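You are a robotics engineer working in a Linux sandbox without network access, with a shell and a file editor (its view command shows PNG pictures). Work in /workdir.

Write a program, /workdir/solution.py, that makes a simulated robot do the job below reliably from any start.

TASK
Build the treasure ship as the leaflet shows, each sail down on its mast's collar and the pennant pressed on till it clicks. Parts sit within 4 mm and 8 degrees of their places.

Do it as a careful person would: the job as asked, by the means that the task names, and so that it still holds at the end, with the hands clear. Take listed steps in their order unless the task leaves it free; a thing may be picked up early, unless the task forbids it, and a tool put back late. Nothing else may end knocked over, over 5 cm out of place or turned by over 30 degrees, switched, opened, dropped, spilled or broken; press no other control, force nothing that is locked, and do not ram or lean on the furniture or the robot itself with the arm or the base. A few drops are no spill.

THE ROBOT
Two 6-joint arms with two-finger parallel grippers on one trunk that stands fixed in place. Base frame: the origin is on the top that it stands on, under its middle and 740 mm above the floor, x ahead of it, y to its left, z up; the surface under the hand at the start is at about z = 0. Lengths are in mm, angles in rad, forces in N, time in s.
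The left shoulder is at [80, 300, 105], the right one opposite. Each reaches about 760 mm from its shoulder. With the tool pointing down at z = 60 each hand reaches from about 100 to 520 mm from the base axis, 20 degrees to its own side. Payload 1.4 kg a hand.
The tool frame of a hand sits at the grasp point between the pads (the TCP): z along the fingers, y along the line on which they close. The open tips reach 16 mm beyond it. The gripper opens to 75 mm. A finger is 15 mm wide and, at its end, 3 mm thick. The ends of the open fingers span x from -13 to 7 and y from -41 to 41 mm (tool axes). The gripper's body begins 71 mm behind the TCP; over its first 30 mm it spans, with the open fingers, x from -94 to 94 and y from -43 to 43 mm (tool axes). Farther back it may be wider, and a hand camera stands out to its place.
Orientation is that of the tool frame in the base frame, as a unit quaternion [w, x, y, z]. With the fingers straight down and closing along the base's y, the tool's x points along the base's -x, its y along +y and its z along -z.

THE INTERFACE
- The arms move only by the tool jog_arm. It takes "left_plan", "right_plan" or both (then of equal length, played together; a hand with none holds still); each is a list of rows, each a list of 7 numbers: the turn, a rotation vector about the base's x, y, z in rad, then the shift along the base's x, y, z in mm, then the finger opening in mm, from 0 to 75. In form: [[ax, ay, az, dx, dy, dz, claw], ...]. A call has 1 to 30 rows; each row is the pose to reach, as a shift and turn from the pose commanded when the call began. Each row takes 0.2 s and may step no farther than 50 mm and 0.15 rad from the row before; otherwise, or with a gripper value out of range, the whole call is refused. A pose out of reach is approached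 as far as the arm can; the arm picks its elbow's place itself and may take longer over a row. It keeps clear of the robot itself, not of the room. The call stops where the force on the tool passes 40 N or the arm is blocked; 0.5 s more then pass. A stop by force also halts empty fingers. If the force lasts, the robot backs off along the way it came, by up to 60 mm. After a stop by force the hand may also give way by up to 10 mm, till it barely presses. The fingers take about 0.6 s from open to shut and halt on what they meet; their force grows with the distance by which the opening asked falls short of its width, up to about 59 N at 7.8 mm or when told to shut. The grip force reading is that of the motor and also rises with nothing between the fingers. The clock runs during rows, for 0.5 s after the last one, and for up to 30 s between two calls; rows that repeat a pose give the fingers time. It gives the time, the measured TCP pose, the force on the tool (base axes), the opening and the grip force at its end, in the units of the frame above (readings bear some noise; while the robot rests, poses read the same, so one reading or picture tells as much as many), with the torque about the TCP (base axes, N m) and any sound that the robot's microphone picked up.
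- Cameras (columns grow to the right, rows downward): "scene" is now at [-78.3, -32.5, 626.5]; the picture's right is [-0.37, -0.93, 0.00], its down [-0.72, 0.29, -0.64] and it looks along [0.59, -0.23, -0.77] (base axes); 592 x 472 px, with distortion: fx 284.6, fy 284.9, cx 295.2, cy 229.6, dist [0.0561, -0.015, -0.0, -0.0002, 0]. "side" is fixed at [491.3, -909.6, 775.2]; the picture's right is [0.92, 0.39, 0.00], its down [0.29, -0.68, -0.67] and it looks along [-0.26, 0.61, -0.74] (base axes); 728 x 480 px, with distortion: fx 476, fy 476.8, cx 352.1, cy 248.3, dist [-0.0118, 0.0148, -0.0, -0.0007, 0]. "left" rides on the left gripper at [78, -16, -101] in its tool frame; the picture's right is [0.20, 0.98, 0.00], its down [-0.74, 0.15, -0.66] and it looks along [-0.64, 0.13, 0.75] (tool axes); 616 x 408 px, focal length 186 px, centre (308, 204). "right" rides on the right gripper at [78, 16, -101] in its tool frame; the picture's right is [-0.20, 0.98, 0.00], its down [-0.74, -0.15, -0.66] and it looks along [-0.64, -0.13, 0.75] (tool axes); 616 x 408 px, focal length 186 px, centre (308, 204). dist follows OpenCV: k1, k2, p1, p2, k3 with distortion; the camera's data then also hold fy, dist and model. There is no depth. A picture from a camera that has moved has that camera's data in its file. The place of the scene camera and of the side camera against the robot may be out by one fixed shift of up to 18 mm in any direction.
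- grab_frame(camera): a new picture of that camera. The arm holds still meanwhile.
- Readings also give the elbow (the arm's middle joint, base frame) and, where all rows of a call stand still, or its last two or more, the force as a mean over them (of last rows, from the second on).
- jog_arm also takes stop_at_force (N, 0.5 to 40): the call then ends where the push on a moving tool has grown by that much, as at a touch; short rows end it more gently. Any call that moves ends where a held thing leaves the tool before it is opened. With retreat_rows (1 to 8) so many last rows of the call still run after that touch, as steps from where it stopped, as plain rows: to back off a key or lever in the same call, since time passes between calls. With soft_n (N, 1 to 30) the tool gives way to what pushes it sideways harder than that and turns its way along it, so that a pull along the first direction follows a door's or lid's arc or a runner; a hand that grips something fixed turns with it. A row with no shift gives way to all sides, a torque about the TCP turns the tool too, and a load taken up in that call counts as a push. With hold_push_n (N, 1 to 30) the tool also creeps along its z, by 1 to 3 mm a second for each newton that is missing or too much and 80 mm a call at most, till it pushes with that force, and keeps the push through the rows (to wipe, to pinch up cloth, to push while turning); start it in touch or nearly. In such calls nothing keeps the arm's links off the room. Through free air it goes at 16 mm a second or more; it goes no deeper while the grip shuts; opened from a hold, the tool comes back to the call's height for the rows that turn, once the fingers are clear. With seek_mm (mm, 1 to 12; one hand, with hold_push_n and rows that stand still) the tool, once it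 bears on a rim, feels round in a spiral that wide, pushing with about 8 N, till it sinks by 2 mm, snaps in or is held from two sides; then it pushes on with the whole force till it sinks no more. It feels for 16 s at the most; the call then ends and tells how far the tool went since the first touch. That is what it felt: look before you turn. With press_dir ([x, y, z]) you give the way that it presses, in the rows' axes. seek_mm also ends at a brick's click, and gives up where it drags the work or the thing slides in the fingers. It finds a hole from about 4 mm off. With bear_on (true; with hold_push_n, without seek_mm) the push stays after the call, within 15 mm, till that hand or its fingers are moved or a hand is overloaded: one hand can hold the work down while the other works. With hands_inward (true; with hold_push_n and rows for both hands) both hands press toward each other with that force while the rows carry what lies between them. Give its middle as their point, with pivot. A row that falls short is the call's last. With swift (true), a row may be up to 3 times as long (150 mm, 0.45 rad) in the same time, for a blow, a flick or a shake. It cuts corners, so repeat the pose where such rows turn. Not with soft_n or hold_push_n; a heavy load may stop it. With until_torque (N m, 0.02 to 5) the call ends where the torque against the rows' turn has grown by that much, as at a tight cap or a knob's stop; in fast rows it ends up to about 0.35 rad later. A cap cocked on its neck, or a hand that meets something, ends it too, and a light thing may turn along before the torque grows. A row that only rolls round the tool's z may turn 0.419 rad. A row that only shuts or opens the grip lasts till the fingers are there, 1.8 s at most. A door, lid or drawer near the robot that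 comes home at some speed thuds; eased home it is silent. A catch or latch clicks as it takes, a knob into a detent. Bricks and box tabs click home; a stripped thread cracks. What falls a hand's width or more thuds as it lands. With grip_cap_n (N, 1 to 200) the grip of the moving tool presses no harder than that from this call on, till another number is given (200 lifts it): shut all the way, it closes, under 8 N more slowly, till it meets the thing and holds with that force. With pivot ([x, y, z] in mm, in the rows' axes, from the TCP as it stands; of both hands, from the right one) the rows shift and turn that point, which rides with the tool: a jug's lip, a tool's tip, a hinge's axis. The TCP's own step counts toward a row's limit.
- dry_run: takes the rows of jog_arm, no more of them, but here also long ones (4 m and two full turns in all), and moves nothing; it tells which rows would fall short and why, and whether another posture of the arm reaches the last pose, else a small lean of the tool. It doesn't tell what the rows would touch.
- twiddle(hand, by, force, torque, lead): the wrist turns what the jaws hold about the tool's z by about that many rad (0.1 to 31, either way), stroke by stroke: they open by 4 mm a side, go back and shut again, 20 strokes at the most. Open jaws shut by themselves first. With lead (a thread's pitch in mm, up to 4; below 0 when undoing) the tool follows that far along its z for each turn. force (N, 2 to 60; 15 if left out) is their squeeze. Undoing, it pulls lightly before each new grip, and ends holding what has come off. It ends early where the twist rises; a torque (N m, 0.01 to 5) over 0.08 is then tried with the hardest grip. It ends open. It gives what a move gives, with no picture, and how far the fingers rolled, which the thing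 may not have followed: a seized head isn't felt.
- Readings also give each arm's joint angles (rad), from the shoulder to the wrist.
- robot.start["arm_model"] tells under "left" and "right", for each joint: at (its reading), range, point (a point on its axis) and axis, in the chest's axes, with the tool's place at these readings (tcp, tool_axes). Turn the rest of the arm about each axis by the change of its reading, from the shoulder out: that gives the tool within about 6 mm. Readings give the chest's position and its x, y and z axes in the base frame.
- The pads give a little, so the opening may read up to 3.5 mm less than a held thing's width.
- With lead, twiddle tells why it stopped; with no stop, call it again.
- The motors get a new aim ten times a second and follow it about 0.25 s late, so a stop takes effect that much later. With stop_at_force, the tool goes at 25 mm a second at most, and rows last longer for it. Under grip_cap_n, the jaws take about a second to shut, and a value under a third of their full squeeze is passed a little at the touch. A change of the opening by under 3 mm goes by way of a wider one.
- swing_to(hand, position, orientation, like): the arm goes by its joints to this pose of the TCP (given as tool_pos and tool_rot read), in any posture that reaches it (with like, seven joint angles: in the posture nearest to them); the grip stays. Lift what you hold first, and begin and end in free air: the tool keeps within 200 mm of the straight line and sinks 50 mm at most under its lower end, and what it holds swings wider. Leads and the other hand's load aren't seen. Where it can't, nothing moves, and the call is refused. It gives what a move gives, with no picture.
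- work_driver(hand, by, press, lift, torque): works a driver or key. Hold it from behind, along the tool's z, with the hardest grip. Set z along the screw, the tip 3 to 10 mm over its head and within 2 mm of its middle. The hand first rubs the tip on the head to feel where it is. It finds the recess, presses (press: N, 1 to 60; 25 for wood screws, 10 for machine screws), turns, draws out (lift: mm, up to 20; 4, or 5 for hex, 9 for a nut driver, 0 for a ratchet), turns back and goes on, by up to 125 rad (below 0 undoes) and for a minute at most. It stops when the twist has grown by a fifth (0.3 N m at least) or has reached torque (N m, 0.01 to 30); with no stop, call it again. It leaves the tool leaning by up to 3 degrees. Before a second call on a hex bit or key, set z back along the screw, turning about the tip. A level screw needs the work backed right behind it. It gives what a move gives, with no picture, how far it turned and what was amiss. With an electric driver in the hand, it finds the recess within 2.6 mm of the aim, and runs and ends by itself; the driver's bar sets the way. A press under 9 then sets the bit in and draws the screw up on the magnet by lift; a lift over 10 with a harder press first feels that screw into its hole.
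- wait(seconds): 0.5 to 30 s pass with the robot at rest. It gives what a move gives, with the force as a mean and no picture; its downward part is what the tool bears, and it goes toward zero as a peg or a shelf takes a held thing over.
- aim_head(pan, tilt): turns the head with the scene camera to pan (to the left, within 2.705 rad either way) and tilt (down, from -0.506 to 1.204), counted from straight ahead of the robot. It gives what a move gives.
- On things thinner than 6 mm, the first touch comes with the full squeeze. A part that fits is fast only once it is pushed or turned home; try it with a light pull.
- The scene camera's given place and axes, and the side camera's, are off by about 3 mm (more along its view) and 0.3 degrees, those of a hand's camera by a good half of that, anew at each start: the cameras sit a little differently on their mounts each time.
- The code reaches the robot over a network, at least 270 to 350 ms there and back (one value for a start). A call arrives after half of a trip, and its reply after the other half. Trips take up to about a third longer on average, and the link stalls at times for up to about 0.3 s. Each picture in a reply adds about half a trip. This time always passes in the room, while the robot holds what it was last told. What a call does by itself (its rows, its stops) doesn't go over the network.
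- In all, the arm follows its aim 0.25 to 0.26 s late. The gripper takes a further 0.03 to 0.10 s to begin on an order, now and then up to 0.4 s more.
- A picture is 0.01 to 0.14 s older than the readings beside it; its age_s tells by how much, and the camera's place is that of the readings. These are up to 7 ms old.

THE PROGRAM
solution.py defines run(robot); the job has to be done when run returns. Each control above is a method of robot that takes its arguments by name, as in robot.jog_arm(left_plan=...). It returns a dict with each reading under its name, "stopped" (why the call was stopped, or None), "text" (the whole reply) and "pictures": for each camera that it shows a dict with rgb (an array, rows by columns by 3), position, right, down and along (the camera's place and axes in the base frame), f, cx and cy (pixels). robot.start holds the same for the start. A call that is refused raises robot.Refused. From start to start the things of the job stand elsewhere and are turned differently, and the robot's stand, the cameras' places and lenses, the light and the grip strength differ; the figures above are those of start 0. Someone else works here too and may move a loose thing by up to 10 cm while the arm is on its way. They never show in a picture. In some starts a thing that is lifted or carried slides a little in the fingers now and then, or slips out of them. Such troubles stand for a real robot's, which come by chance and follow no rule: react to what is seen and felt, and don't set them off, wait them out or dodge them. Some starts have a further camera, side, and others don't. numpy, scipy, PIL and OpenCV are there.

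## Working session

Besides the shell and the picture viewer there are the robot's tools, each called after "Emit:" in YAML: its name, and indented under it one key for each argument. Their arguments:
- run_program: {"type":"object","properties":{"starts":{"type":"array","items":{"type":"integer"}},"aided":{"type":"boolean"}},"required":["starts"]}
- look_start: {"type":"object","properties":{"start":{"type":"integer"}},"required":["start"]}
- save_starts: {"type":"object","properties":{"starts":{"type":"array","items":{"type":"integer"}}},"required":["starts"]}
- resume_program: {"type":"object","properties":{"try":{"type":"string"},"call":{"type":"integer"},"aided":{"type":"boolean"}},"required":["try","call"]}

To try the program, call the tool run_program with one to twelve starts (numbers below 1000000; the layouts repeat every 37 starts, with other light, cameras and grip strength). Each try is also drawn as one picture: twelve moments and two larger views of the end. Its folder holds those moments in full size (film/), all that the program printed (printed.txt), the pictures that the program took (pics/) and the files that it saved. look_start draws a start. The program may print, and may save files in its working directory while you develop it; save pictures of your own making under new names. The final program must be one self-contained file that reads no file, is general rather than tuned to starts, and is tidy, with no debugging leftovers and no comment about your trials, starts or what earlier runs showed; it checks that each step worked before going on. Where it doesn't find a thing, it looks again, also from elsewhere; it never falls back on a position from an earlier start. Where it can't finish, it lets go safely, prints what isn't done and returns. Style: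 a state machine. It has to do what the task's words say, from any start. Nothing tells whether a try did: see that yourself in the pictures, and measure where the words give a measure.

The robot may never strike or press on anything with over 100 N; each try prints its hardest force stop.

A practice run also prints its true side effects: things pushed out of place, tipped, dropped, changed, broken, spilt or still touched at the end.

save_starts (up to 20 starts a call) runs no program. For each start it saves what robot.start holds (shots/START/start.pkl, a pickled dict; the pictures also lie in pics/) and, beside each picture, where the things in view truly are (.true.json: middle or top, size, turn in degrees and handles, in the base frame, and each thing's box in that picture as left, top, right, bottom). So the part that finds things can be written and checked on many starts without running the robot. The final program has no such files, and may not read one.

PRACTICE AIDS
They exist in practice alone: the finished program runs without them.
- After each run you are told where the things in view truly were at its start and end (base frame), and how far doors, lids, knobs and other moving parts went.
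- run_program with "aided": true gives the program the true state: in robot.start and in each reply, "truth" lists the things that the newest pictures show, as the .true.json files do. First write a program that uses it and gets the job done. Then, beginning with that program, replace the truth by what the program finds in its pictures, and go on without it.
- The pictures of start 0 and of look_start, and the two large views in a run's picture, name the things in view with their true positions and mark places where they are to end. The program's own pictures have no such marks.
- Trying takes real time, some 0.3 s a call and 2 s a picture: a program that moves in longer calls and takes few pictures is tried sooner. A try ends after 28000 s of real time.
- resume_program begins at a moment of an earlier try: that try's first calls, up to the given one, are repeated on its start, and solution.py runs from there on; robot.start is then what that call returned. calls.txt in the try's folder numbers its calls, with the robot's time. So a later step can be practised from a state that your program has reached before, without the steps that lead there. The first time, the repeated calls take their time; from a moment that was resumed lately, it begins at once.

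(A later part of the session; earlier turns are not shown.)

```bash
cd /workdir; cat src/45_parts.py src/50_sight.py
```

```text
# --------------------------------------------------------------------------
# The kit. A part's frame lies under the axis along which it goes in, x toward the bow.
# --------------------------------------------------------------------------

DECK, TRAY_FLOOR = 40.0, 8.0
SLOT_X, MIZZEN_X, CABIN_X, CHEST_X, MAIN_X, BARREL_X, FORE_X = -127.85, -105.8, -68.75, -13.8, 20.25, 54.25, 94.25
Pinch = namedtuple("Pinch", "point axis width cost")


class Kind:
    """A sort of thing: its shape, in how many turns about z it looks alike, where it can be pinched,
    and where it can be pushed to swing it round a mast."""

    ROUND = 24

    def __init__(self, name, shape, folds=1, pinches=(), vanes=()):
        self.name, self.shape, self.folds, self.pinches, self.vanes = name, shape, folds, pinches, vanes
        self.symmetries = turn(2, np.arange(folds) * 2 * math.pi / folds)
        cells = np.unique(np.round(np.vstack([shape.corners, shape.skin]) / 14), axis=0, return_index=True)[1]
        self.balls = np.insert(np.vstack([shape.corners, shape.skin])[cells], 3, 6.0, axis=1)

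    def rests(self):
        """The poses in which it can lie on the floor at the origin, the upright one first."""
        bodies = [ConvexHull(solid.rings.reshape(-1, 3)) for solid in self.shape.solids]
        centre = np.average([body.points.mean(0) for body in bodies], axis=0, weights=[body.area for body in bodies])
        planes = ConvexHull(self.shape.corners - centre).equations
        downs = [-Z]
        for *down, offset in planes:
            beside = (planes[:, :3] @ down < 0.9999) & (planes[:, :3] @ down > 0)
            slant = np.sqrt(1 - (planes[beside, :3] @ down) ** 2)
            footing = ((planes[beside, :3] @ down * offset - planes[beside, 3]) / slant).min(initial=9)
            if footing > max(0.5, -0.05 * offset) and ((self.symmetries[:, :3, :3] @ down) @ np.transpose(downs)).max() < 0.93:
                downs.append(np.array(down))
        poses = [turn(1, math.acos(-np.clip(d[2], -1, 1))) @ turn(2, -math.atan2(d[1], d[0] + 1e-9)) for d in downs]
        return [shift(*-apply(pose, self.shape.middle)[:2], -apply(pose, self.shape.corners)[:, 2].min()) @ pose for pose in poses]


def pinch_row(height, axis, width, cost, aside):
    """A pinch through the middle, and one to either side of it."""
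    return [Pinch(height * Z + k * aside * np.cross(Z, axis), axis, width, cost + 1.5 * abs(k)) for k in (0, -1, 1)]


def hull_kind():
    half = [(-140.4, 26.9), (-105.2, 37.6), (-45.4, 42.6), (44, 41.5), (94.2, 30.4), (129.3, 15.7)]
    outline = np.array([(x, -y) for x, y in half] + half[::-1])
    body = stack([(outline * (0.88, 0.8), 0), (outline, 15.3), (outline, 29.3), (outline, DECK)], ["any", "brown", "red", "deck"], 1.0)
    bow = stack([([(110.5, -22.8), (128.6, -17.2), (128.6, 17.2), (110.5, 22.8)], DECK), (rectangle(7.9, 27.8, 137.2), 58.2)], "red")
    pins = [prism(circle(5.9, CABIN_X, y, 12), DECK, DECK + 7.4, "wood", 0.6) for y in (-14, 14)]
    holes = [rectangle(12, 7.7, SLOT_X), circle(9.7, MIZZEN_X), rectangle(30, 42.1, CHEST_X), circle(11.5, MAIN_X),
             circle(22.4, BARREL_X, 20), circle(22.4, BARREL_X, -20), circle(9.7, FORE_X)]
    return Kind("hull", Shape([body, bow] + pins, [loop(level(hole, DECK), Z, DARK_INSIDE, "deck") for hole in holes], 2.0))


def barrel_kind():
    rim = circle(19.8)
    hoops = [loop(level(rim, z), level(unit(rim), 0), DARK_LINE, "wood") for z in (5.6, 11.6, 17.6, 23.6)]
    return Kind("barrel", Shape([prism(rim, 0, 29.5, "wood", 1.5)], hoops), Kind.ROUND,
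                [Pinch((0, 0, 22), Y, 20, 0), Pinch((0, 0, 16), Y, 20, 0)])


def chest_kind():
    arc = [(13.9, 19.4), (12.1, 23.6), (7, 27)]
    lid = plate(arc + [(0, 28.2)] + [(-x, z) for x, z in arc[::-1]], -20, 20, "yellow", 0.8)
    return Kind("chest", Shape([prism(rectangle(27.8, 39.9), 0, 19.4, "brown", 0.3), lid]), 2,
                pinch_row(19, Y, 40, 0, 7) + pinch_row(12, X, 28, 0, 10) + [Pinch((0, 0, 16), X, 28, 1.5)])


def cabin_kind():
    marks = [loop(level(rectangle(27.2, 37), 26.5), Z, BORDER, "white")]
    for quarter in range(4):
        wall, (half, places) = turn(2, quarter * math.pi / 2), ((26.1, (-9, 9)), (21, (-13, 0, 13)))[quarter % 2]
        marks += [loop(apply(wall, upright(rectangle(8.8, 7.9, x, 13.8), -half)), apply(wall, -Y), DARK_INSIDE, "white") for x in places]
    return Kind("cabin", Shape([prism(rectangle(42, 52.2), 0, 26.5, "white", 0.35)], marks), 2,
                pinch_row(16, X, 42, 0, 14) + pinch_row(16, Y, 52, 0.2, 11))


def roof_kind():
    eave = rectangle(47.9, 55.9)
    solids = [prism(rectangle(25, 35), 0, 7.7, "green", 0.8), stack([(eave, 7.7), (eave, 13.7), (rectangle(3, 28.3), 26)], "green", 0.7)]
    return Kind("roof", Shape(solids), 2, pinch_row(11, X, 48, 0, 14) + pinch_row(11, Y, 56, 0.3, 12))


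def rudder_kind():
    pieces = [rectangle(30.7, 21.7, -7.35, 44.75), rectangle(9.4, 17.7, 0, 25.05),
              [(-35, 0), (-15.2, 0), (-15.2, 38.2), (-22.7, 38.2), (-35, 28.3)]]
    pinches = [Pinch((x, 0, z), Y, 6, cost) for x, z, cost in ((-6, 46, 0), (-16, 46, 0.3), (1, 49, 0.4), (-26, 24, 1), (-25, 9, 1))]
    return Kind("rudder", Shape([plate(piece, -3, 3, "blue", 0.85) for piece in pieces]), 1,
                pinches + [Pinch((-7.35, 0, 47), X, 30.7, 1), Pinch((-25.1, 0, 8), X, 19.8, 2)])


def mast_kind(name, diameter, collar, length):
    shaft, tip = circle(diameter - 0.2), circle(diameter - 3.3)
    solids = [stack([(tip, 0), (shaft, 3.5), (shaft, length - 3.8), (tip, length - 0.3)], "wood", 0.3),
              prism(circle(diameter + 6.5), collar - 4, collar - 0.1, "dark", 0.6)]
    shape, heights = Shape(solids), [collar - 25] + list(np.linspace(collar + 20, length - 8, 4))
    shape.importance[np.abs(shape.points[:, 2:] - (1, collar - 2, length - 1)).min(1) < 3] = 3
    return Kind(name, shape, Kind.ROUND, [Pinch((0, 0, z), Y, diameter, abs(z - collar - 20) / 60) for z in heights])


def sail_kind(name, paint, mast, fore, aft, height):
    outline = np.array([(fore / aft, 0), (fore / aft, 0.8), (-0.45, 1), (-0.85, 0.8), (-1, 0.42), (-0.94, 0)]) * (aft, height)
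    ring, back, upper = mast + 8, mast / 2 + 6.45, 0.62 * height
    solids, marks = [plate(outline, back - 2.85, back, paint, 0.4)], []
    for z in (0, upper):
        solids.append(prism(circle(ring), z, z + 9.8, "wood", 0.3))
        marks.append(loop(level(circle(mast + 0.7), z + 9.8), Z, BORDER, "any"))
    for i, (length, rise) in enumerate(((0.91, 0.055), (0.94, 0.117), (0.91, 0.187), (0.84, 0.264), (0.63, 0.349))):
        seam = np.array([(0, 0), (-length * (fore + aft), length * rise * height)]) + (fore - 1, (0.131 + 0.137 * i) * height)
        marks += [Mark(upright(seam, back - 2.85), -Y, DARK_LINE, paint), Mark(upright(seam, back), Y, DARK_LINE, paint)]
    pinches = [Pinch((-u * aft, back - 1.45, v * height), Y, 3, 0) for u, v in ((0.5, 0.82), (0.72, 0.68), (0.78, 0.42), (0.5, 0.55))]
    pinches += [Pinch((0, (back - ring / 2) / 2, upper + 5), Y, back + ring / 2, 0.5), Pinch((0, 0, upper + 5), X, ring, 2.5)]
    if fore + aft < WIDE_OPEN - 10:
        pinches.append(Pinch(((fore - aft) / 2, back - 1.45, 0.42 * height), X, fore + aft, 4))
    vanes = [(-u * aft, back - 1.45, v * height) for u, v in ((0.68, 0.68), (0.85, 0.45), (0.5, 0.88))]
    return Kind(name, Shape(solids, marks), 1, pinches, vanes)


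def pennant_kind():
    cap = stack([(circle(15.9), 0), (circle(15.9), 21.9), (circle(10), 26.1)], "yellow", 0.55)
    flag = plate([(-7, 9.2), (-7, 23.8), (-34, 17.1)], -1, 1, "yellow")
    pinches = [Pinch((0, 0, 15), turn(2, a * DEG)[:3, 1], 16, abs(a) / 90) for a in range(-45, 46, 15)]
    pinches += [Pinch((0, 0, 4), X, 16, 2), Pinch((-13, 0, 17), X, 42, 4)]
    return Kind("pennant", Shape([cap, flag], pitch=1.0), 1, pinches, [(-23, 0, 17)])


def tray_kind(name, fittings):
    rims = [prism(rectangle(250, 5, 0, y), 0, 13.6, "deck") for y in (-127.5, 127.5)]
    rims += [prism(rectangle(5, 259.8, x), 0.1, 13.5, "deck") for x in (-122.4, 122.4)]
    fittings = [prism(outline, TRAY_FLOOR, top, "wood", 0.5) for outline, top in fittings]
    return Kind(name, Shape([prism(rectangle(249, 259), 0.5, TRAY_FLOOR, "felt")] + rims + fittings, pitch=3.0), 1 if fittings else 4)


def leaflet_kind():
    board = stack([(rectangle(421, 4, 0, -95), 6), (rectangle(421, 4, 0, 54), 265)], "white")
    return Kind("leaflet", Shape([board], pitch=5.0))


@functools.lru_cache(maxsize=None)
def gripper_shape(opening):
    """The gripper as its camera sees it; only the outlines of the fingers count as edges."""
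    solids = [prism(rectangle(106, 110, -42), -90, -48, "any"), prism(rectangle(66, 66, -44), -200, -90, "any")]
    for sign in (1, -1):
        rings = [(np.array([(x, inner), (FINGER_EDGE, inner), (FINGER_EDGE, outer), (x, outer)]) * (1, sign) + (0, sign * opening / 2), z)
                 for z, x, inner, outer in FINGER]
        solids += [stack(rings[:2], "any"), stack(rings[1:], "any")]
    shape = Shape(solids, pitch=2.5)
    shape.lengths *= (shape.points[:, 2] > -38) & ((np.abs(shape.directions[:, 2]) > 0.1) | (shape.points[:, 2] > 14))
    shape.kinds[:] = OUTLINE
    return shape


HULL, BARREL, CHEST, CABIN, ROOF = hull_kind(), barrel_kind(), chest_kind(), cabin_kind(), roof_kind()
RUDDER, PENNANT, LEAFLET = rudder_kind(), pennant_kind(), leaflet_kind()
SHORT_MAST, TALL_MAST = mast_kind("short mast", 8, 66, 146), mast_kind("tall mast", 10, 84, 200)
SMALL_SAIL = sail_kind("small sail", "canvas", 8, 12.9, 45.8, 74)
LARGE_SAIL = sail_kind("large sail", "red", 10, 17.9, 72.1, 100)
PEGS, RACK_HOLES = ((-10, 5), (-40, -75), (75, -75)), ((-70, 85), (0, 85), (70, 85))
RIGGING_TRAY = tray_kind("rigging tray", [(rectangle(180, 30, 0, 85), 25.8)] + [(circle(7, x, y, 10), 23) for x, y in PEGS])
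CARGO_TRAY = tray_kind("cargo tray", [(rectangle(50, 22, -65, 70), 23.5)])
BARE_TRAY = tray_kind("tray", [])
MASTS, SAILS = (SHORT_MAST, TALL_MAST), (SMALL_SAIL, LARGE_SAIL)

# A step of the leaflet: the part, the step whose part bears it (None: the hull), its seat on that, the height
# over the seat from which it goes straight down, and the heights at which it enters a hole or goes over a mast.
Step = namedtuple("Step", "name kind bearer seat clear entries")
STEPS = (Step("port barrel", BARREL, None, (BARREL_X, 20, DECK - 10), 10, (10,)),
         Step("starboard barrel", BARREL, None, (BARREL_X, -20, DECK - 10), 10, (10,)),
         Step("chest", CHEST, None, (CHEST_X, 0, DECK - 10), 10, (10,)),
         Step("cabin", CABIN, None, (CABIN_X, 0, DECK), 8, (7.5,)),
         Step("roof", ROOF, "cabin", (0, 0, 20.5), 8, (7,)),
         Step("rudder", RUDDER, None, (SLOT_X, 0, DECK - 34), 34, (18,)),
         Step("aft mast", SHORT_MAST, None, (MIZZEN_X, 0, DECK - 24), 24, (24,)),
         Step("tall mast", TALL_MAST, None, (MAIN_X, 0, DECK - 24), 24, (24,)),
         Step("fore mast", SHORT_MAST, None, (FORE_X, 0, DECK - 24), 24, (24,)),
         Step("aft sail", SMALL_SAIL, "aft mast", (0, 0, 66), 80, (80, 34)),
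         Step("fore sail", SMALL_SAIL, "fore mast", (0, 0, 66), 80, (80, 34)),
         Step("large sail", LARGE_SAIL, "tall mast", (0, 0, 84), 116, (116, 54)),
         Step("pennant", PENNANT, "tall mast", (0, 0, 189.5), 10.5, (10.5,)))
STANDS = [Step(kind.name, kind, None, (x, y, TRAY_FLOOR), depth, (depth,))
          for kinds, places, depth in ((SAILS, PEGS, 15), (MASTS, RACK_HOLES, 18)) for kind in kinds for x, y in places]
# --------------------------------------------------------------------------
# Sight: fitting the edges of shapes to pictures.
# --------------------------------------------------------------------------

EDGE_WEIGHTS = np.array([1.0, 0.3, 0.8, 1.2, 0.6])
SWELL = 0.35
Sighting = namedtuple("Sighting", "pose covariance quality telltale count")  # Telltale: the quality at the most important edges.


def spread(across, up, tilt, spin):
    """The covariance of a pose from its deviations in mm and degrees."""
    return np.diag(np.array([across, across, up, tilt * DEG, tilt * DEG, spin * DEG]) ** 2)


def hue_of(rgb):
    """Two log ratios of the colour channels, which shading leaves alone."""
    logs = np.log(np.asarray(rgb, np.float32) + 8)
    return np.stack([logs[..., 0] - logs[..., 1], logs[..., 1] - logs[..., 2]], -1)


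PAINT_HUES = hue_of(list(PAINTS.values()))


def likeness(rgb, paints):
    """How well colours agree with paints, from 0 to 1."""
    seen, pure = hue_of(rgb), PAINT_HUES[paints]
    faded = pure * np.clip((seen * pure).sum(-1) / ((pure * pure).sum(-1) + 1e-6), 0.6, 1.2)[..., None]
    off = (seen - faded) / ((0.11, 0.15) + 0.12 * norm(pure)[..., None])
    return np.where(paints == PAINT["any"], 1.0, np.exp(-0.5 * (off ** 2).sum(-1)))


class View:
    """A picture without distortion, and the pose of the camera that took it."""

    def __init__(self, picture):
        self.pose = make_pose(picture["position"], np.transpose([picture[axis] for axis in ("right", "down", "along")]))
        self.focal, self.centre = picture["f"], np.array([picture["cx"], picture["cy"]]) - 0.5
        rgb = np.asarray(picture["rgb"], np.float32)
        self.size = np.array(rgb.shape[1::-1])
        self.clear = np.ones(rgb.shape[:2], np.float32)
        if "dist" in picture:
            ideal = np.array([[self.focal, 0, self.centre[0]], [0, self.focal, self.centre[1]], [0, 0, 1]])
            lens = ideal.copy()
            lens[1, 1] = picture["fy"]
            maps = cv2.initUndistortRectifyMap(lens, np.array(picture["dist"], float), None, ideal, tuple(self.size), cv2.CV_32F)
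            rgb = cv2.remap(rgb, *maps, cv2.INTER_CUBIC, borderMode=cv2.BORDER_REPLICATE).clip(0, 255)
            self.clear = cv2.remap(self.clear, *maps, cv2.INTER_NEAREST)
        self.rgb = cv2.GaussianBlur(rgb, (0, 0), 0.55)

    def halved(self):
        small = copy.copy(self)
        small.rgb, small.clear = cv2.pyrDown(self.rgb), self.clear[::2, ::2].copy()
        small.focal, small.centre, small.size = self.focal / 2, self.centre / 2, (self.size + 1) // 2
        return small

    def project(self, points):
        """Pixels and depths of points in the base frame."""
        local = (points - self.pose[:3, 3]) @ self.pose[:3, :3]
        return local[..., :2] / np.maximum(local[..., 2:], 1.0) * self.focal + self.centre, local[..., 2]

    def blot(self, image, solids, pose):
        """Clear the pixels of an image that solids cover."""
        for solid in solids:
            pixels, depth = self.project(apply(pose, solid.rings.reshape(-1, 3)))
            if (depth > 1).any():
                cv2.fillConvexPoly(image, cv2.convexHull(np.round(pixels).astype(np.int32)), 0)

    def blot_balls(self, balls):
        """Take what these balls cover as hidden."""
        columns, rows = np.meshgrid(np.arange(0, self.size[0], 4), np.arange(0, self.size[1], 4))
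        rays = unit(np.insert((np.stack([columns, rows], -1) - self.centre) / self.focal, 2, 1.0, axis=-1))
        centres = apply(inverse(self.pose), balls[:, :3])
        free = (rays @ centres.T < np.sqrt(np.maximum(norm(centres) ** 2 - balls[:, 3] ** 2, 0))).all(-1)
        self.clear = self.clear * cv2.resize(free.astype(np.float32), tuple(self.size))

    def sample(self, pixels, image=None):
        flat = pixels.reshape(len(pixels), -1, 2).astype(np.float32)
        image = self.rgb if image is None else image
        found = cv2.remap(image, flat, None, cv2.INTER_LINEAR, borderMode=cv2.BORDER_REPLICATE)
        return found.reshape(pixels.shape[:-1] + image.shape[2:])

    def shows(self, points, screens=()):
        """Which points lie in the picture and behind none of the screens, each a shape and its pose."""
        pixels, depth = self.project(points)
        shown = (depth > 25) & (pixels > 3).all(1) & (pixels < self.size - 4).all(1)
        if shown.any():
            shown &= self.sample(pixels, self.clear) > 0.99
            shown[shown] = unscreened(points[shown], self.pose[:3, 3], screens)
        return shown


def unscreened(points, eye, screens):
    free = np.ones(len(points), bool)
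    for shape, pose in screens:
        close = free & (norm(np.cross(unit(points - eye), apply(pose, shape.middle) - eye)) < shape.radius + 2)
        if close.any():
            back = inverse(pose)
            lifted = points[close] + 3 * unit(eye - points[close])
            free[close] = ~shape.hides(apply(back, lifted), apply(back, eye), 0.8)
    return free


class Edges:
    """The edges of a shape at one pose in one view, and the picture's edges that lie near them."""

    STEP, PEAKS, FEWEST = 0.5, 7, 8

    def __init__(self, view, shape, pose, screens):
        self.view = view
        index, points, kinds, paints, inward = shape.edges_seen_from(apply(inverse(pose), view.pose[:3, 3]))
        points = apply(pose, points)
        pixels, depth = view.project(points)
        tangents = (view.project(points + 0.01 * shape.directions[index] @ pose[:3, :3].T)[0] - pixels) * 100
        covered = np.cumsum(norm(tangents) * shape.lengths[index] * view.shows(points, screens))
        keep = np.flatnonzero(np.diff(covered // max(1.7, covered.max(initial=0) / 420), prepend=0))
        self.count, self.index, self.kinds, self.paints = len(keep), index[keep], kinds[keep], paints[keep]
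        self.points, self.pixels, self.tangents = points[keep], pixels[keep], unit(tangents[keep])
        normals = self.tangents[:, ::-1] * (1, -1)
        paint_side = view.project(self.points + 0.1 * inward[keep] @ pose[:3, :3].T)[0] - self.pixels
        self.normals = normals * np.where((normals * paint_side).sum(1) < 0, -1, 1)[:, None]
        slope = np.c_[self.normals * view.focal, -(self.normals * (self.pixels - view.centre)).sum(1)]
        slope = slope / depth[keep, None] @ view.pose[:3, :3].T
        self.jacobian = np.c_[slope, np.cross(self.points - pose[:3, 3], slope), self.kinds == OUTLINE]
        self.weights = EDGE_WEIGHTS[self.kinds] * shape.importance[self.index]
        self.worth = 1 / (1 + self.weights.sum() / 45)
        self.leeway = max(0.8, 0.6 * view.focal / max(60, depth.mean()))

    def search(self, reach):
        """Find the strongest edges of the picture within so many pixels across each edge point."""
        steps = np.arange(-reach - 2, reach + 2.01, self.STEP)
        line = self.pixels[:, None] + steps[:, None] * self.normals[:, None]
        profile = sum(self.view.sample(line + k * self.tangents[:, None]) for k in (-1.0, 0.0, 1.0)) / 3
        grey = profile.mean(-1)
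        change = profile[:, 5:-3] - profile[:, 3:-5]
        rise = change.mean(-1)
        response = np.sqrt(rise ** 2 + 2.5 * change.var(-1))
        response = np.where((self.kinds == DARK_INSIDE)[:, None], rise, response)
        valley = (grey[:, 1:-7] + grey[:, 7:-1]) / 2 - grey[:, 4:-4] - 0.3 * np.abs(grey[:, 1:-7] - grey[:, 7:-1])
        response = np.where((self.kinds == DARK_LINE)[:, None], valley, response)
        before, peak, after = response[:, :-2], response[:, 1:-1], response[:, 2:]
        contrast = np.maximum(peak, 0) / (1.6 + 0.035 * grey[:, 5:-5])
        colour = likeness(profile[:, 8:-2], self.paints[:, None])
        strength = contrast ** 2 / (1 + contrast ** 2) * (0.25 + 0.75 * np.sqrt(colour)) * ((peak > before) & (peak >= after))
        offsets = steps[5:-5] + self.STEP * np.clip((after - before) / np.maximum(4 * peak - 2 * before - 2 * after, 1e-6), -1, 1)
        best = np.argsort(-strength, axis=1)[:, :self.PEAKS]
        self.strengths, self.offsets = np.take_along_axis(strength, best, 1), np.take_along_axis(offsets, best, 1)

    def match(self, moved, blur):
        """For edges moved by so many pixels: their support, where they are drawn to, and how firmly."""
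        pull = self.strengths * np.exp(-0.5 * ((self.offsets - moved[..., None]) / blur) ** 2)
        total = pull.sum(-1) + 1e-9
        return pull.max(-1), (pull * self.offsets).sum(-1) / total, self.weights * total / (total + 0.25)

    def equations(self, step, blur):
        """The normal equations at each of several steps of the pose."""
        _, aim, firmness = self.match(step @ self.jacobian.T, blur)
        weighted = self.jacobian.T * (firmness * self.worth / (0.45 * blur) ** 2)[..., None, :]
        return weighted @ self.jacobian, (weighted @ aim[..., None])[..., 0]

    def support(self, step, blur):
        return self.match(step @ self.jacobian.T, blur)[0] @ self.weights / self.weights.sum()

    def rough_support(self, steps, blur):
        """The support of many steps, read from a table."""
        table = self.match(np.arange(-24, 25)[:, None] * 0.5 * blur, blur)[0]
        rows = np.clip(steps @ self.jacobian.T / (0.5 * blur) + 24.5, 0, 48).astype(int)
        return table[rows, np.arange(self.count)] @ self.weights


def fit_shape(view, shape, pose, covariance, screens=()):
    """Move a shape within its doubt till its edges agree with the picture.

    A seventh unknown is the share of a pixel by which blur swells or shrinks the outline.
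    """
    doubt = np.pad(covariance, (0, 1)) + np.diag([0] * 6 + [SWELL ** 2])
    prior, taken = np.linalg.inv(doubt), np.zeros(7)
    for widest in (30.0, 1.2, 0.5):
        edges = Edges(view, shape, nudged(pose, taken[:6]), screens)
        if edges.count < Edges.FEWEST:
            return Sighting(pose, covariance, 0.0, 0.0, 0)
        pixels = float(np.clip(np.sqrt(((edges.jacobian @ doubt) * edges.jacobian).sum(1).mean()), 0.5, widest))
        if pixels > 9 and edges.count > 150:
            taken[:6] = difference(fit_shape(view.halved(), shape, pose, covariance, screens).pose, pose)
            continue
        edges.search(math.ceil(2.8 * min(pixels, 12) + 1.5))
        steps, blur = np.zeros((1, 7)), float(np.clip(0.3 * pixels, 1.0, 3.5))
        if widest > 2:
            draws = np.random.default_rng(0).normal(size=(int(60 + 30 * min(pixels, 9) ** 2), 7)) @ np.linalg.cholesky(doubt).T
            steps = np.vstack([steps, draws[np.argsort(-edges.rough_support(draws, blur))[:14]]])
        for blur in np.geomspace(1.3 * blur, 0.7, 9 if widest > 2 else 5):
            matrix, vector = edges.equations(steps, blur)
            steps = np.linalg.solve(matrix + prior, (vector - prior @ taken)[..., None])[..., 0]
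        support = edges.support(steps, edges.leeway)
        best = np.argmax(support - 0.004 * (((steps + taken) @ prior) * (steps + taken)).sum(1))
        taken[:6] = difference(nudged(nudged(pose, taken[:6]), steps[best, :6]), pose)
    important = shape.importance[edges.index] == shape.importance.max()
    telltale = edges.match(edges.jacobian @ steps[best], edges.leeway)[0] @ important / (important.sum() + 3)
    return Sighting(nudged(pose, taken[:6]), np.linalg.inv(matrix[best] + prior)[:6, :6], support[best], telltale, edges.count)


def paint_agreement(view, shape, pose, screens):
    """How well the picture's colours agree with those of a shape's faces."""
    points = apply(pose, shape.skin)
    facing = (shape.skin_normals @ pose[:3, :3].T * unit(view.pose[:3, 3] - points)).sum(1)
    weights = np.maximum(facing, 0) * view.shows(points, screens)
    return likeness(view.sample(view.project(points)[0]), shape.skin_paints) @ weights / (weights.sum() + 1e-6)
```

```bash
cd /workdir; cat src/52_spotting.py src/55_belief.py src/60_grasps.py
```

```text
# --------------------------------------------------------------------------
# Spotting: where in a picture a thing of some kind may be.
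# --------------------------------------------------------------------------


def table_bounds(view):
    """The corners of the table's top: as far as the colour before the robot goes on."""
    places = np.moveaxis(np.mgrid[100:1000:8, -1100:1100:8, :1][..., 0], 0, -1).astype(float)
    shown = view.shows(places.reshape(-1, 3)).reshape(places.shape[:2])
    rgb = view.sample(view.project(places)[0])
    near, inner = places[:, 0, 0] < 600, np.abs(places[0, :, 1]) < 300
    usual = np.median(rgb[shown & inner & (places[..., 0] < 200)], 0)
    alike = (norm(hue_of(rgb) - hue_of(usual)) < 0.13) & (np.abs(np.log((rgb.sum(-1) + 1) / usual.sum())) < 0.6) & shown
    wide = places[0, alike[near].sum(0) > 0.3 * shown[near].sum(0) + 2, 1]
    across = (places[0, :, 1] > wide.min(initial=-400)) & (places[0, :, 1] < wide.max(initial=400))
    deep = places[alike[:, across].sum(1) > 0.3 * shown[:, across].sum(1) + 2, 0, 0]
    return np.array([(-20, wide.min(initial=-400)), (deep.max(initial=600), wide.max(initial=400))])


def table_places(bounds, pitch):
    """A grid over the part of the table that the arms reach."""
    (near, right), (far, left) = bounds
    places = np.mgrid[near:far - 25:pitch, right + 25:left - 25:pitch, :1].reshape(3, -1).T.astype(float)
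    return places[np.min([norm(places - arm_base(side)) for side in SIDES], 0) < 680]


class EdgeMaps:
    """A view's edge strength in several directions. What known things cover counts as undecided."""

    DIRECTIONS, UNDECIDED, POINTS, TILE = 8, 0.25, 40, 70.0

    def __init__(self, view, screens):
        self.view, self.open = view, view.clear.copy()
        for shape, pose in screens:
            view.blot(self.open, [solid for solid in shape.solids if solid.paints[0] != "felt"], pose)
        self.open[[0, -1]] = self.open[:, [0, -1]] = 0
        self.open = cv2.erode(self.open, np.ones((3, 3))) > 0.99
        slopes = [cv2.Sobel(view.rgb, cv2.CV_32F, *order, scale=1 / 8) for order in ((1, 0), (0, 1))]
        angles = np.arange(self.DIRECTIONS) * math.pi / self.DIRECTIONS
        change = np.array([slopes[0] * math.sin(angle) - slopes[1] * math.cos(angle) for angle in angles])
        power = (change.mean(-1) ** 2 + 2.5 * change.var(-1)) / (1.6 + 0.035 * view.rgb.mean(-1)) ** 2
        strength = power / (1 + power) * (power / (power.max(0) + 1e-6)) ** 2
        self.maps = np.where(self.open, [cv2.dilate(layer, np.ones((3, 3))) for layer in strength], np.float32(self.UNDECIDED))
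        self.paints = np.array([np.where(self.open, likeness(view.rgb, np.array(paint)), self.UNDECIDED) for paint in PAINT.values()], np.float32)

    def read(self, maps, layers, places, points):
        """The mean over points, each in its layer of the maps, when they are shifted to each of the places."""
        view = self.view
        local = (apply(inverse(view.pose), places).T.astype(np.float32)[:, :, None]
                 + (points @ view.pose[:3, :3]).T.astype(np.float32)[:, None])
        scale = view.focal / np.maximum(local[2], 1)
        column, row = (np.clip(local[i] * scale + float(view.centre[i] + 0.5), 0, view.size[i] - 1).astype(int) for i in (0, 1))
        return maps.ravel()[(layers * view.size[1] + row) * view.size[0] + column].mean(1)

    def scores(self, shape, pose, places):
        """How well a shape, posed so at the origin, fits at each of some places that lie close together."""
        middle = places.mean(0)
        eye = apply(inverse(pose), self.view.pose[:3, 3] - middle)
        index, points, kinds = shape.edges_seen_from(eye)[:3]
        points, directions = apply(pose, points), shape.directions[index] @ pose[:3, :3].T
        tangents = self.view.project(points + middle + directions)[0] - self.view.project(points + middle)[0]
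        layers = np.round(np.arctan2(tangents[:, 1], tangents[:, 0]) / math.pi * self.DIRECTIONS).astype(int) % self.DIRECTIONS
        edge = evenly(norm(tangents) * (shape.lengths * shape.importance)[index] * EDGE_WEIGHTS[kinds] ** 2, self.POINTS)
        skin = evenly(np.maximum((shape.skin_normals * unit(eye - shape.skin)).sum(1), 0), self.POINTS // 2)
        return (self.read(self.maps, layers[edge], places, points[edge])
                * (0.3 + 0.7 * self.read(self.paints, shape.skin_paints[skin], places, apply(pose, shape.skin[skin]))))

    def spot(self, kind, rests, places, count, alike):
        """The likeliest poses of a kind that rests on one of the places; at most so many alike in place."""
        shape, found = kind.shape, []
        main_paint = self.paints[np.bincount(shape.skin_paints[shape.skin_normals[:, 2] > -0.5]).argmax()]
        painted = cv2.dilate(cv2.blur(main_paint, (3, 3)), np.ones((11, 11)))[None]
        painted[:, [0, -1]] = painted[:, :, [0, -1]] = 0
        turns = math.ceil(np.clip(shape.radius / 2.2, 18, 60) / kind.folds) if kind.folds < Kind.ROUND else 1
        for rest in rests:
            likely = places[self.read(painted, 0, places, apply(rest, shape.middle)[None]) > 0.35]
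            tiles = np.unique(np.round(likely[:, :2] / max(self.TILE, shape.radius)) @ (1, 1000), return_inverse=True)[1]
            yaws = np.arange(turns) / turns / kind.folds if lean(rest) < 0.1 else np.arange(0, 1, min(1 / 20, 1.2 / shape.radius))
            for tile, pose in itertools.product(range(tiles.max(initial=-1) + 1), turn(2, 2 * math.pi * yaws) @ rest):
                near = likely[tiles == tile]
                scores = self.scores(shape, pose, near)
                found.append((scores.max(), shift(near[scores.argmax()]) @ pose))
        chosen = []
        for score, pose in sorted(found, key=lambda item: -item[0])[:200]:
            rivals = sum(norm(apply(pose, shape.middle) - apply(other, shape.middle)) < 0.7 * shape.radius for other in chosen)
            if score > 0.2 and rivals < alike and len(chosen) < count:
                chosen.append(pose)
        return chosen


def evenly(weights, count):
    """So many indices, spread in proportion to the weights."""
    return np.searchsorted(np.cumsum(weights), (np.arange(count) + 0.5) / count * weights.sum())
# --------------------------------------------------------------------------
# Belief: one Kalman filter over the things' poses and the robot's own errors.
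# --------------------------------------------------------------------------


def carry_step(lever):
    """What a step of a pose does at the end of a lever fixed to it."""
    return np.block([[np.eye(3), -cross_matrix(lever)], [np.zeros((3, 3)), np.eye(3)]])


def in_base_axes(pose):
    return np.kron(np.eye(2), pose[:3, :3])


def about(pivot, pose, covariance):
    """The covariance of a pose whose doubt is given about a pivot."""
    lever = carry_step(pose[:3, 3] - pivot)
    return lever @ covariance @ lever.T


class World:
    pose = np.eye(4)

    @staticmethod
    def effects(point):
        return []


class Node:
    """A pose that is known only so well, in the base frame or riding on another node."""

    def __init__(self, local, parent=World):
        self.local, self.parent = local, parent

    @property
    def pose(self):
        return self.parent.pose @ self.local

    def move(self, step):
        self.local = nudged(self.local, step)

    def own_effect(self):
        return np.eye(6)

    def effects(self, point):
        """For this node and those that bear it, how their unknowns move a pose at this point."""
        effect = carry_step(point - self.pose[:3, 3]) @ in_base_axes(self.parent.pose) @ self.own_effect()
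        return [(self, effect)] + self.parent.effects(point)


class Linkage(Node):
    """The tool on the arm's foot. Each joint is off its reading by a constant and by its share of the load."""

    DOUBT = np.diag(np.array([0.7, 0.6, 0.7, 4.3, 1.4, 3.5, 0.1, 0.5, 0.7, 1.0, 1.0, 0.7]) * DEG) ** 2

    def __init__(self, side, foot):
        super().__init__(np.eye(4), foot)
        self.side, self.errors, self.joints = side, np.zeros(12), np.zeros(6)

    def shares(self, joints):
        return np.hstack([np.eye(6), np.diag(jacobian(self.side, joints)[2] / 300 + (0, 1, 1, 0, 0, 0))])

    def read(self, joints):
        self.joints = joints
        self.local = shift(-arm_base(self.side)) @ forward(self.side, joints + self.shares(joints) @ self.errors)

    def joints_for(self, pose):
        return solve_joints(self.side, shift(arm_base(self.side)) @ inverse(self.parent.pose) @ pose)

    def reading_for(self, pose):
        """The joint readings at which the tool truly has this pose."""
        joints = self.joints_for(pose)
        return joints - self.shares(joints) @ self.errors

    def move(self, step):
        self.errors = self.errors + step
        self.read(self.joints)

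    def own_effect(self):
        return jacobian(self.side, self.joints) @ self.shares(self.joints)


class Belief:
    def __init__(self):
        self.slots, self.covariance = {}, np.zeros((0, 0))

    def reset(self, node, covariance):
        """Take a node in, or forget what was learnt about it."""
        if node not in self.slots:
            self.slots[node] = slice(len(self.covariance), len(self.covariance) + len(covariance))
            self.covariance = np.pad(self.covariance, (0, len(covariance)))
        self.covariance[self.slots[node]] = self.covariance[:, self.slots[node]] = 0
        self.loosen(node, covariance)
        return node

    def loosen(self, node, covariance):
        self.covariance[self.slots[node], self.slots[node]] += covariance

    def fade(self, node, kept, covariance):
        """Keep only a share of what was learnt about a small error."""
        slot = self.slots[node]
        node.local = nudged(np.eye(4), kept * difference(node.local, np.eye(4)))
        self.covariance[slot] *= kept
        self.covariance[:, slot] *= kept
        self.loosen(node, (1 - kept ** 2) * covariance)

    def attach(self, node, parent):
        """Let a node ride on another from now on."""
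        slot, matrix = self.slots[node], in_base_axes(parent.pose).T @ self.sensitivity(node, parent, node.pose[:3, 3])
        self.covariance[slot] = matrix @ self.covariance
        self.covariance[:, slot] = self.covariance @ matrix.T
        node.local, node.parent = inverse(parent.pose) @ node.pose, parent

    def sensitivity(self, node, other, point):
        matrix = np.zeros((6, len(self.covariance)))
        for sign, chain in ((1, node), (-1, other)):
            for link, effect in chain.effects(point):
                matrix[:, self.slots[link]] += sign * effect
        return matrix

    def doubt(self, node, other, point=None):
        """The covariance of one node's pose against another's."""
        matrix = self.sensitivity(node, other, node.pose[:3, 3] if point is None else point)
        return matrix @ self.covariance @ matrix.T

    def learn(self, node, other, doubt, pose, covariance):
        """Take in that a node, sought with some doubt against another, was found at a pose."""
        matrix = self.sensitivity(node, other, node.pose[:3, 3])
        gain = self.covariance @ matrix.T @ np.linalg.inv(doubt)
        step = difference(pose, node.pose)
        wanted = inverse(other.pose) @ nudged(node.pose, matrix @ gain @ step)
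        for _ in range(2):
            for link, slot in self.slots.items():
                link.move(gain[slot] @ step)
            step = difference(other.pose @ wanted, node.pose)
        self.covariance -= gain @ (doubt - covariance) @ gain.T
        self.covariance = (self.covariance + self.covariance.T) / 2


def sighting_slack(eye, pose, shape, in_hand):
    """How far one fit may be off, mostly along the line of sight. Of a thing in the hand, every picture errs alike."""
    middle = apply(pose, shape.middle)
    slack = spread(0.12, 0.12, 0.15 + 12 / shape.radius, 0.1 + 12 / shape.radius)
    slack[:3, :3] += np.outer(middle - eye, middle - eye) * (0.02 if in_hand else 0.002 + 0.2 / np.median(shape.high - shape.low)) ** 2
    return about(middle, pose, slack)
# --------------------------------------------------------------------------
# Grasps, and what it costs to use them at a pose.
# --------------------------------------------------------------------------

STAND_OFF, LIFT, HOVER = 50.0, 35.0, 16.0
PLAY_TO_TAKE, PLAY_TO_LEAVE = 9.0, 5.0
PAD_SPOTS = ((-3.2, 3, 0.2), (-1.5, 10, 0.6), (3.8, 13.2, 3), (-5, 13.2, 3))  # x and z on the pad, and the cost of holding there
Grasps = namedtuple("Grasps", "poses widths costs")


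@functools.lru_cache(maxsize=None)
def grasps_of(kind):
    """Tool poses in the part's frame: from all round each pinch, wherever the fingers meet nothing else of it."""
    found = []
    points = np.vstack([kind.shape.points, kind.shape.skin])
    for pinch, sign, (pad_x, pad_z, cost) in itertools.product(kind.pinches, (1, -1), PAD_SPOTS):
        closing = sign * np.asarray(pinch.axis)
        from_above = make_pose(pinch.point, np.transpose([np.cross(closing, -Z), closing, -Z]))
        poses = from_above @ turn(1, np.arange(24) * 15 * DEG) @ shift(-pad_x, 0, -pad_z)
        x, y, z = np.moveaxis(apply(inverse(poses), points), -1, 0)
        in_finger = (np.abs(y) > pinch.width / 2 + 0.5) & (z < 17) & (x < FINGER_EDGE + 2) & (x > finger_section(z)[0] - 2)
        too_deep = (z < -44) | ((z < 24 - STAND_OFF) & (np.abs(x) < 14))
        found += [(pose, pinch.width, pinch.cost + cost) for pose in poses[~(in_finger | too_deep).any(1)]]
    return Grasps(*(np.array(column) for column in zip(*found)))


def opening_for(width, play):
    return min(WIDE_OPEN, width + 2 * play)


def clearance_costs(space, joints):
    """The cost of passing through stages of joint angles, one column to a candidate, so near to things."""
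    costs = np.full(joints.shape[1], np.inf)
    slim = np.flatnonzero(space.hand[:, 3] < 5)
    for first in range(0, len(costs), 150):
        batch = first + np.flatnonzero(space.gap(joints[0, first:first + 150]) > -0.5)
        if len(batch):
            gaps = space.gaps(joints[:, batch]).min(0)
            tips, body = gaps[:, slim].min(1), np.delete(gaps, slim, axis=1).min(1)
            costs[batch] = np.where((tips > -0.5) & (body > 2.5), 4 / np.maximum(tips + 1, 0.5) + 16 / np.maximum(body, 1), np.inf)
    return costs


def grasp_costs(arm, grasps, poses, obstacles, rise, play, watched, surcharge=0.0):
    """For each grasp of a part that may have any of some poses: its least cost, and the index of that pose.

    The hand has to get there along its fingers and to rise from there; the camera should see the watched point.
    """
    side, tools = arm.side, poses @ grasps.poses[:, None]
    joints, room = arm.solve(tools)
    lowest = (tools[..., 2, :3] @ hand_balls(side, 20)[-21:, :3].T).min(-1) + tools[..., 2, 3]
    costs = 0.25 / np.maximum(room, 0.1) + 1.5 * (1 + tools[..., 2, 2]) + 0.4 * joints[..., 4] ** 2 + grasps.costs[:, None] + surcharge
    costs[(room < 0.1) | (tools[..., 2, 2] > 0.3) | (lowest < 15)] = np.inf
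    for width in np.unique(grasps.widths):
        tried = np.isfinite(costs) & (grasps.widths == width)[:, None]
        if not tried.any():
            continue
        at = tools[tried]
        stages = np.array([at, at @ shift(0, 0, -STAND_OFF / 2), at @ shift(0, 0, -STAND_OFF)]
                          + [shift(0, 0, height) @ at for height in np.linspace(0, rise, int(rise / 36) + 2)[1:]])
        joints, room = arm.solve(stages)
        smooth = (room.min(0) > 0.1) & (np.abs(joints - joints[0]).max((0, 2)) < 0.9)
        extra = np.full(len(at), np.inf)
        extra[smooth] = clearance_costs(Space(arm, hand_balls(side, opening_for(width, play)), obstacles), joints[:, smooth])
        cameras = stages[-1] @ camera_mount(side)
        local = apply(inverse(cameras), watched)
        sight_lines = np.insert(np.linspace(cameras[:, :3, 3], watched, 9)[1:-1], 3, 0, axis=-1)
        extra += np.clip(6 * (np.abs(local[:, 1]) / np.maximum(local[:, 2], 1) - 0.9), 0, 3)
        costs[tried] += extra + 1.5 * (shape_gaps(sight_lines, obstacles).min(0) < 2)
    return costs.min(1), costs.argmin(1)
```

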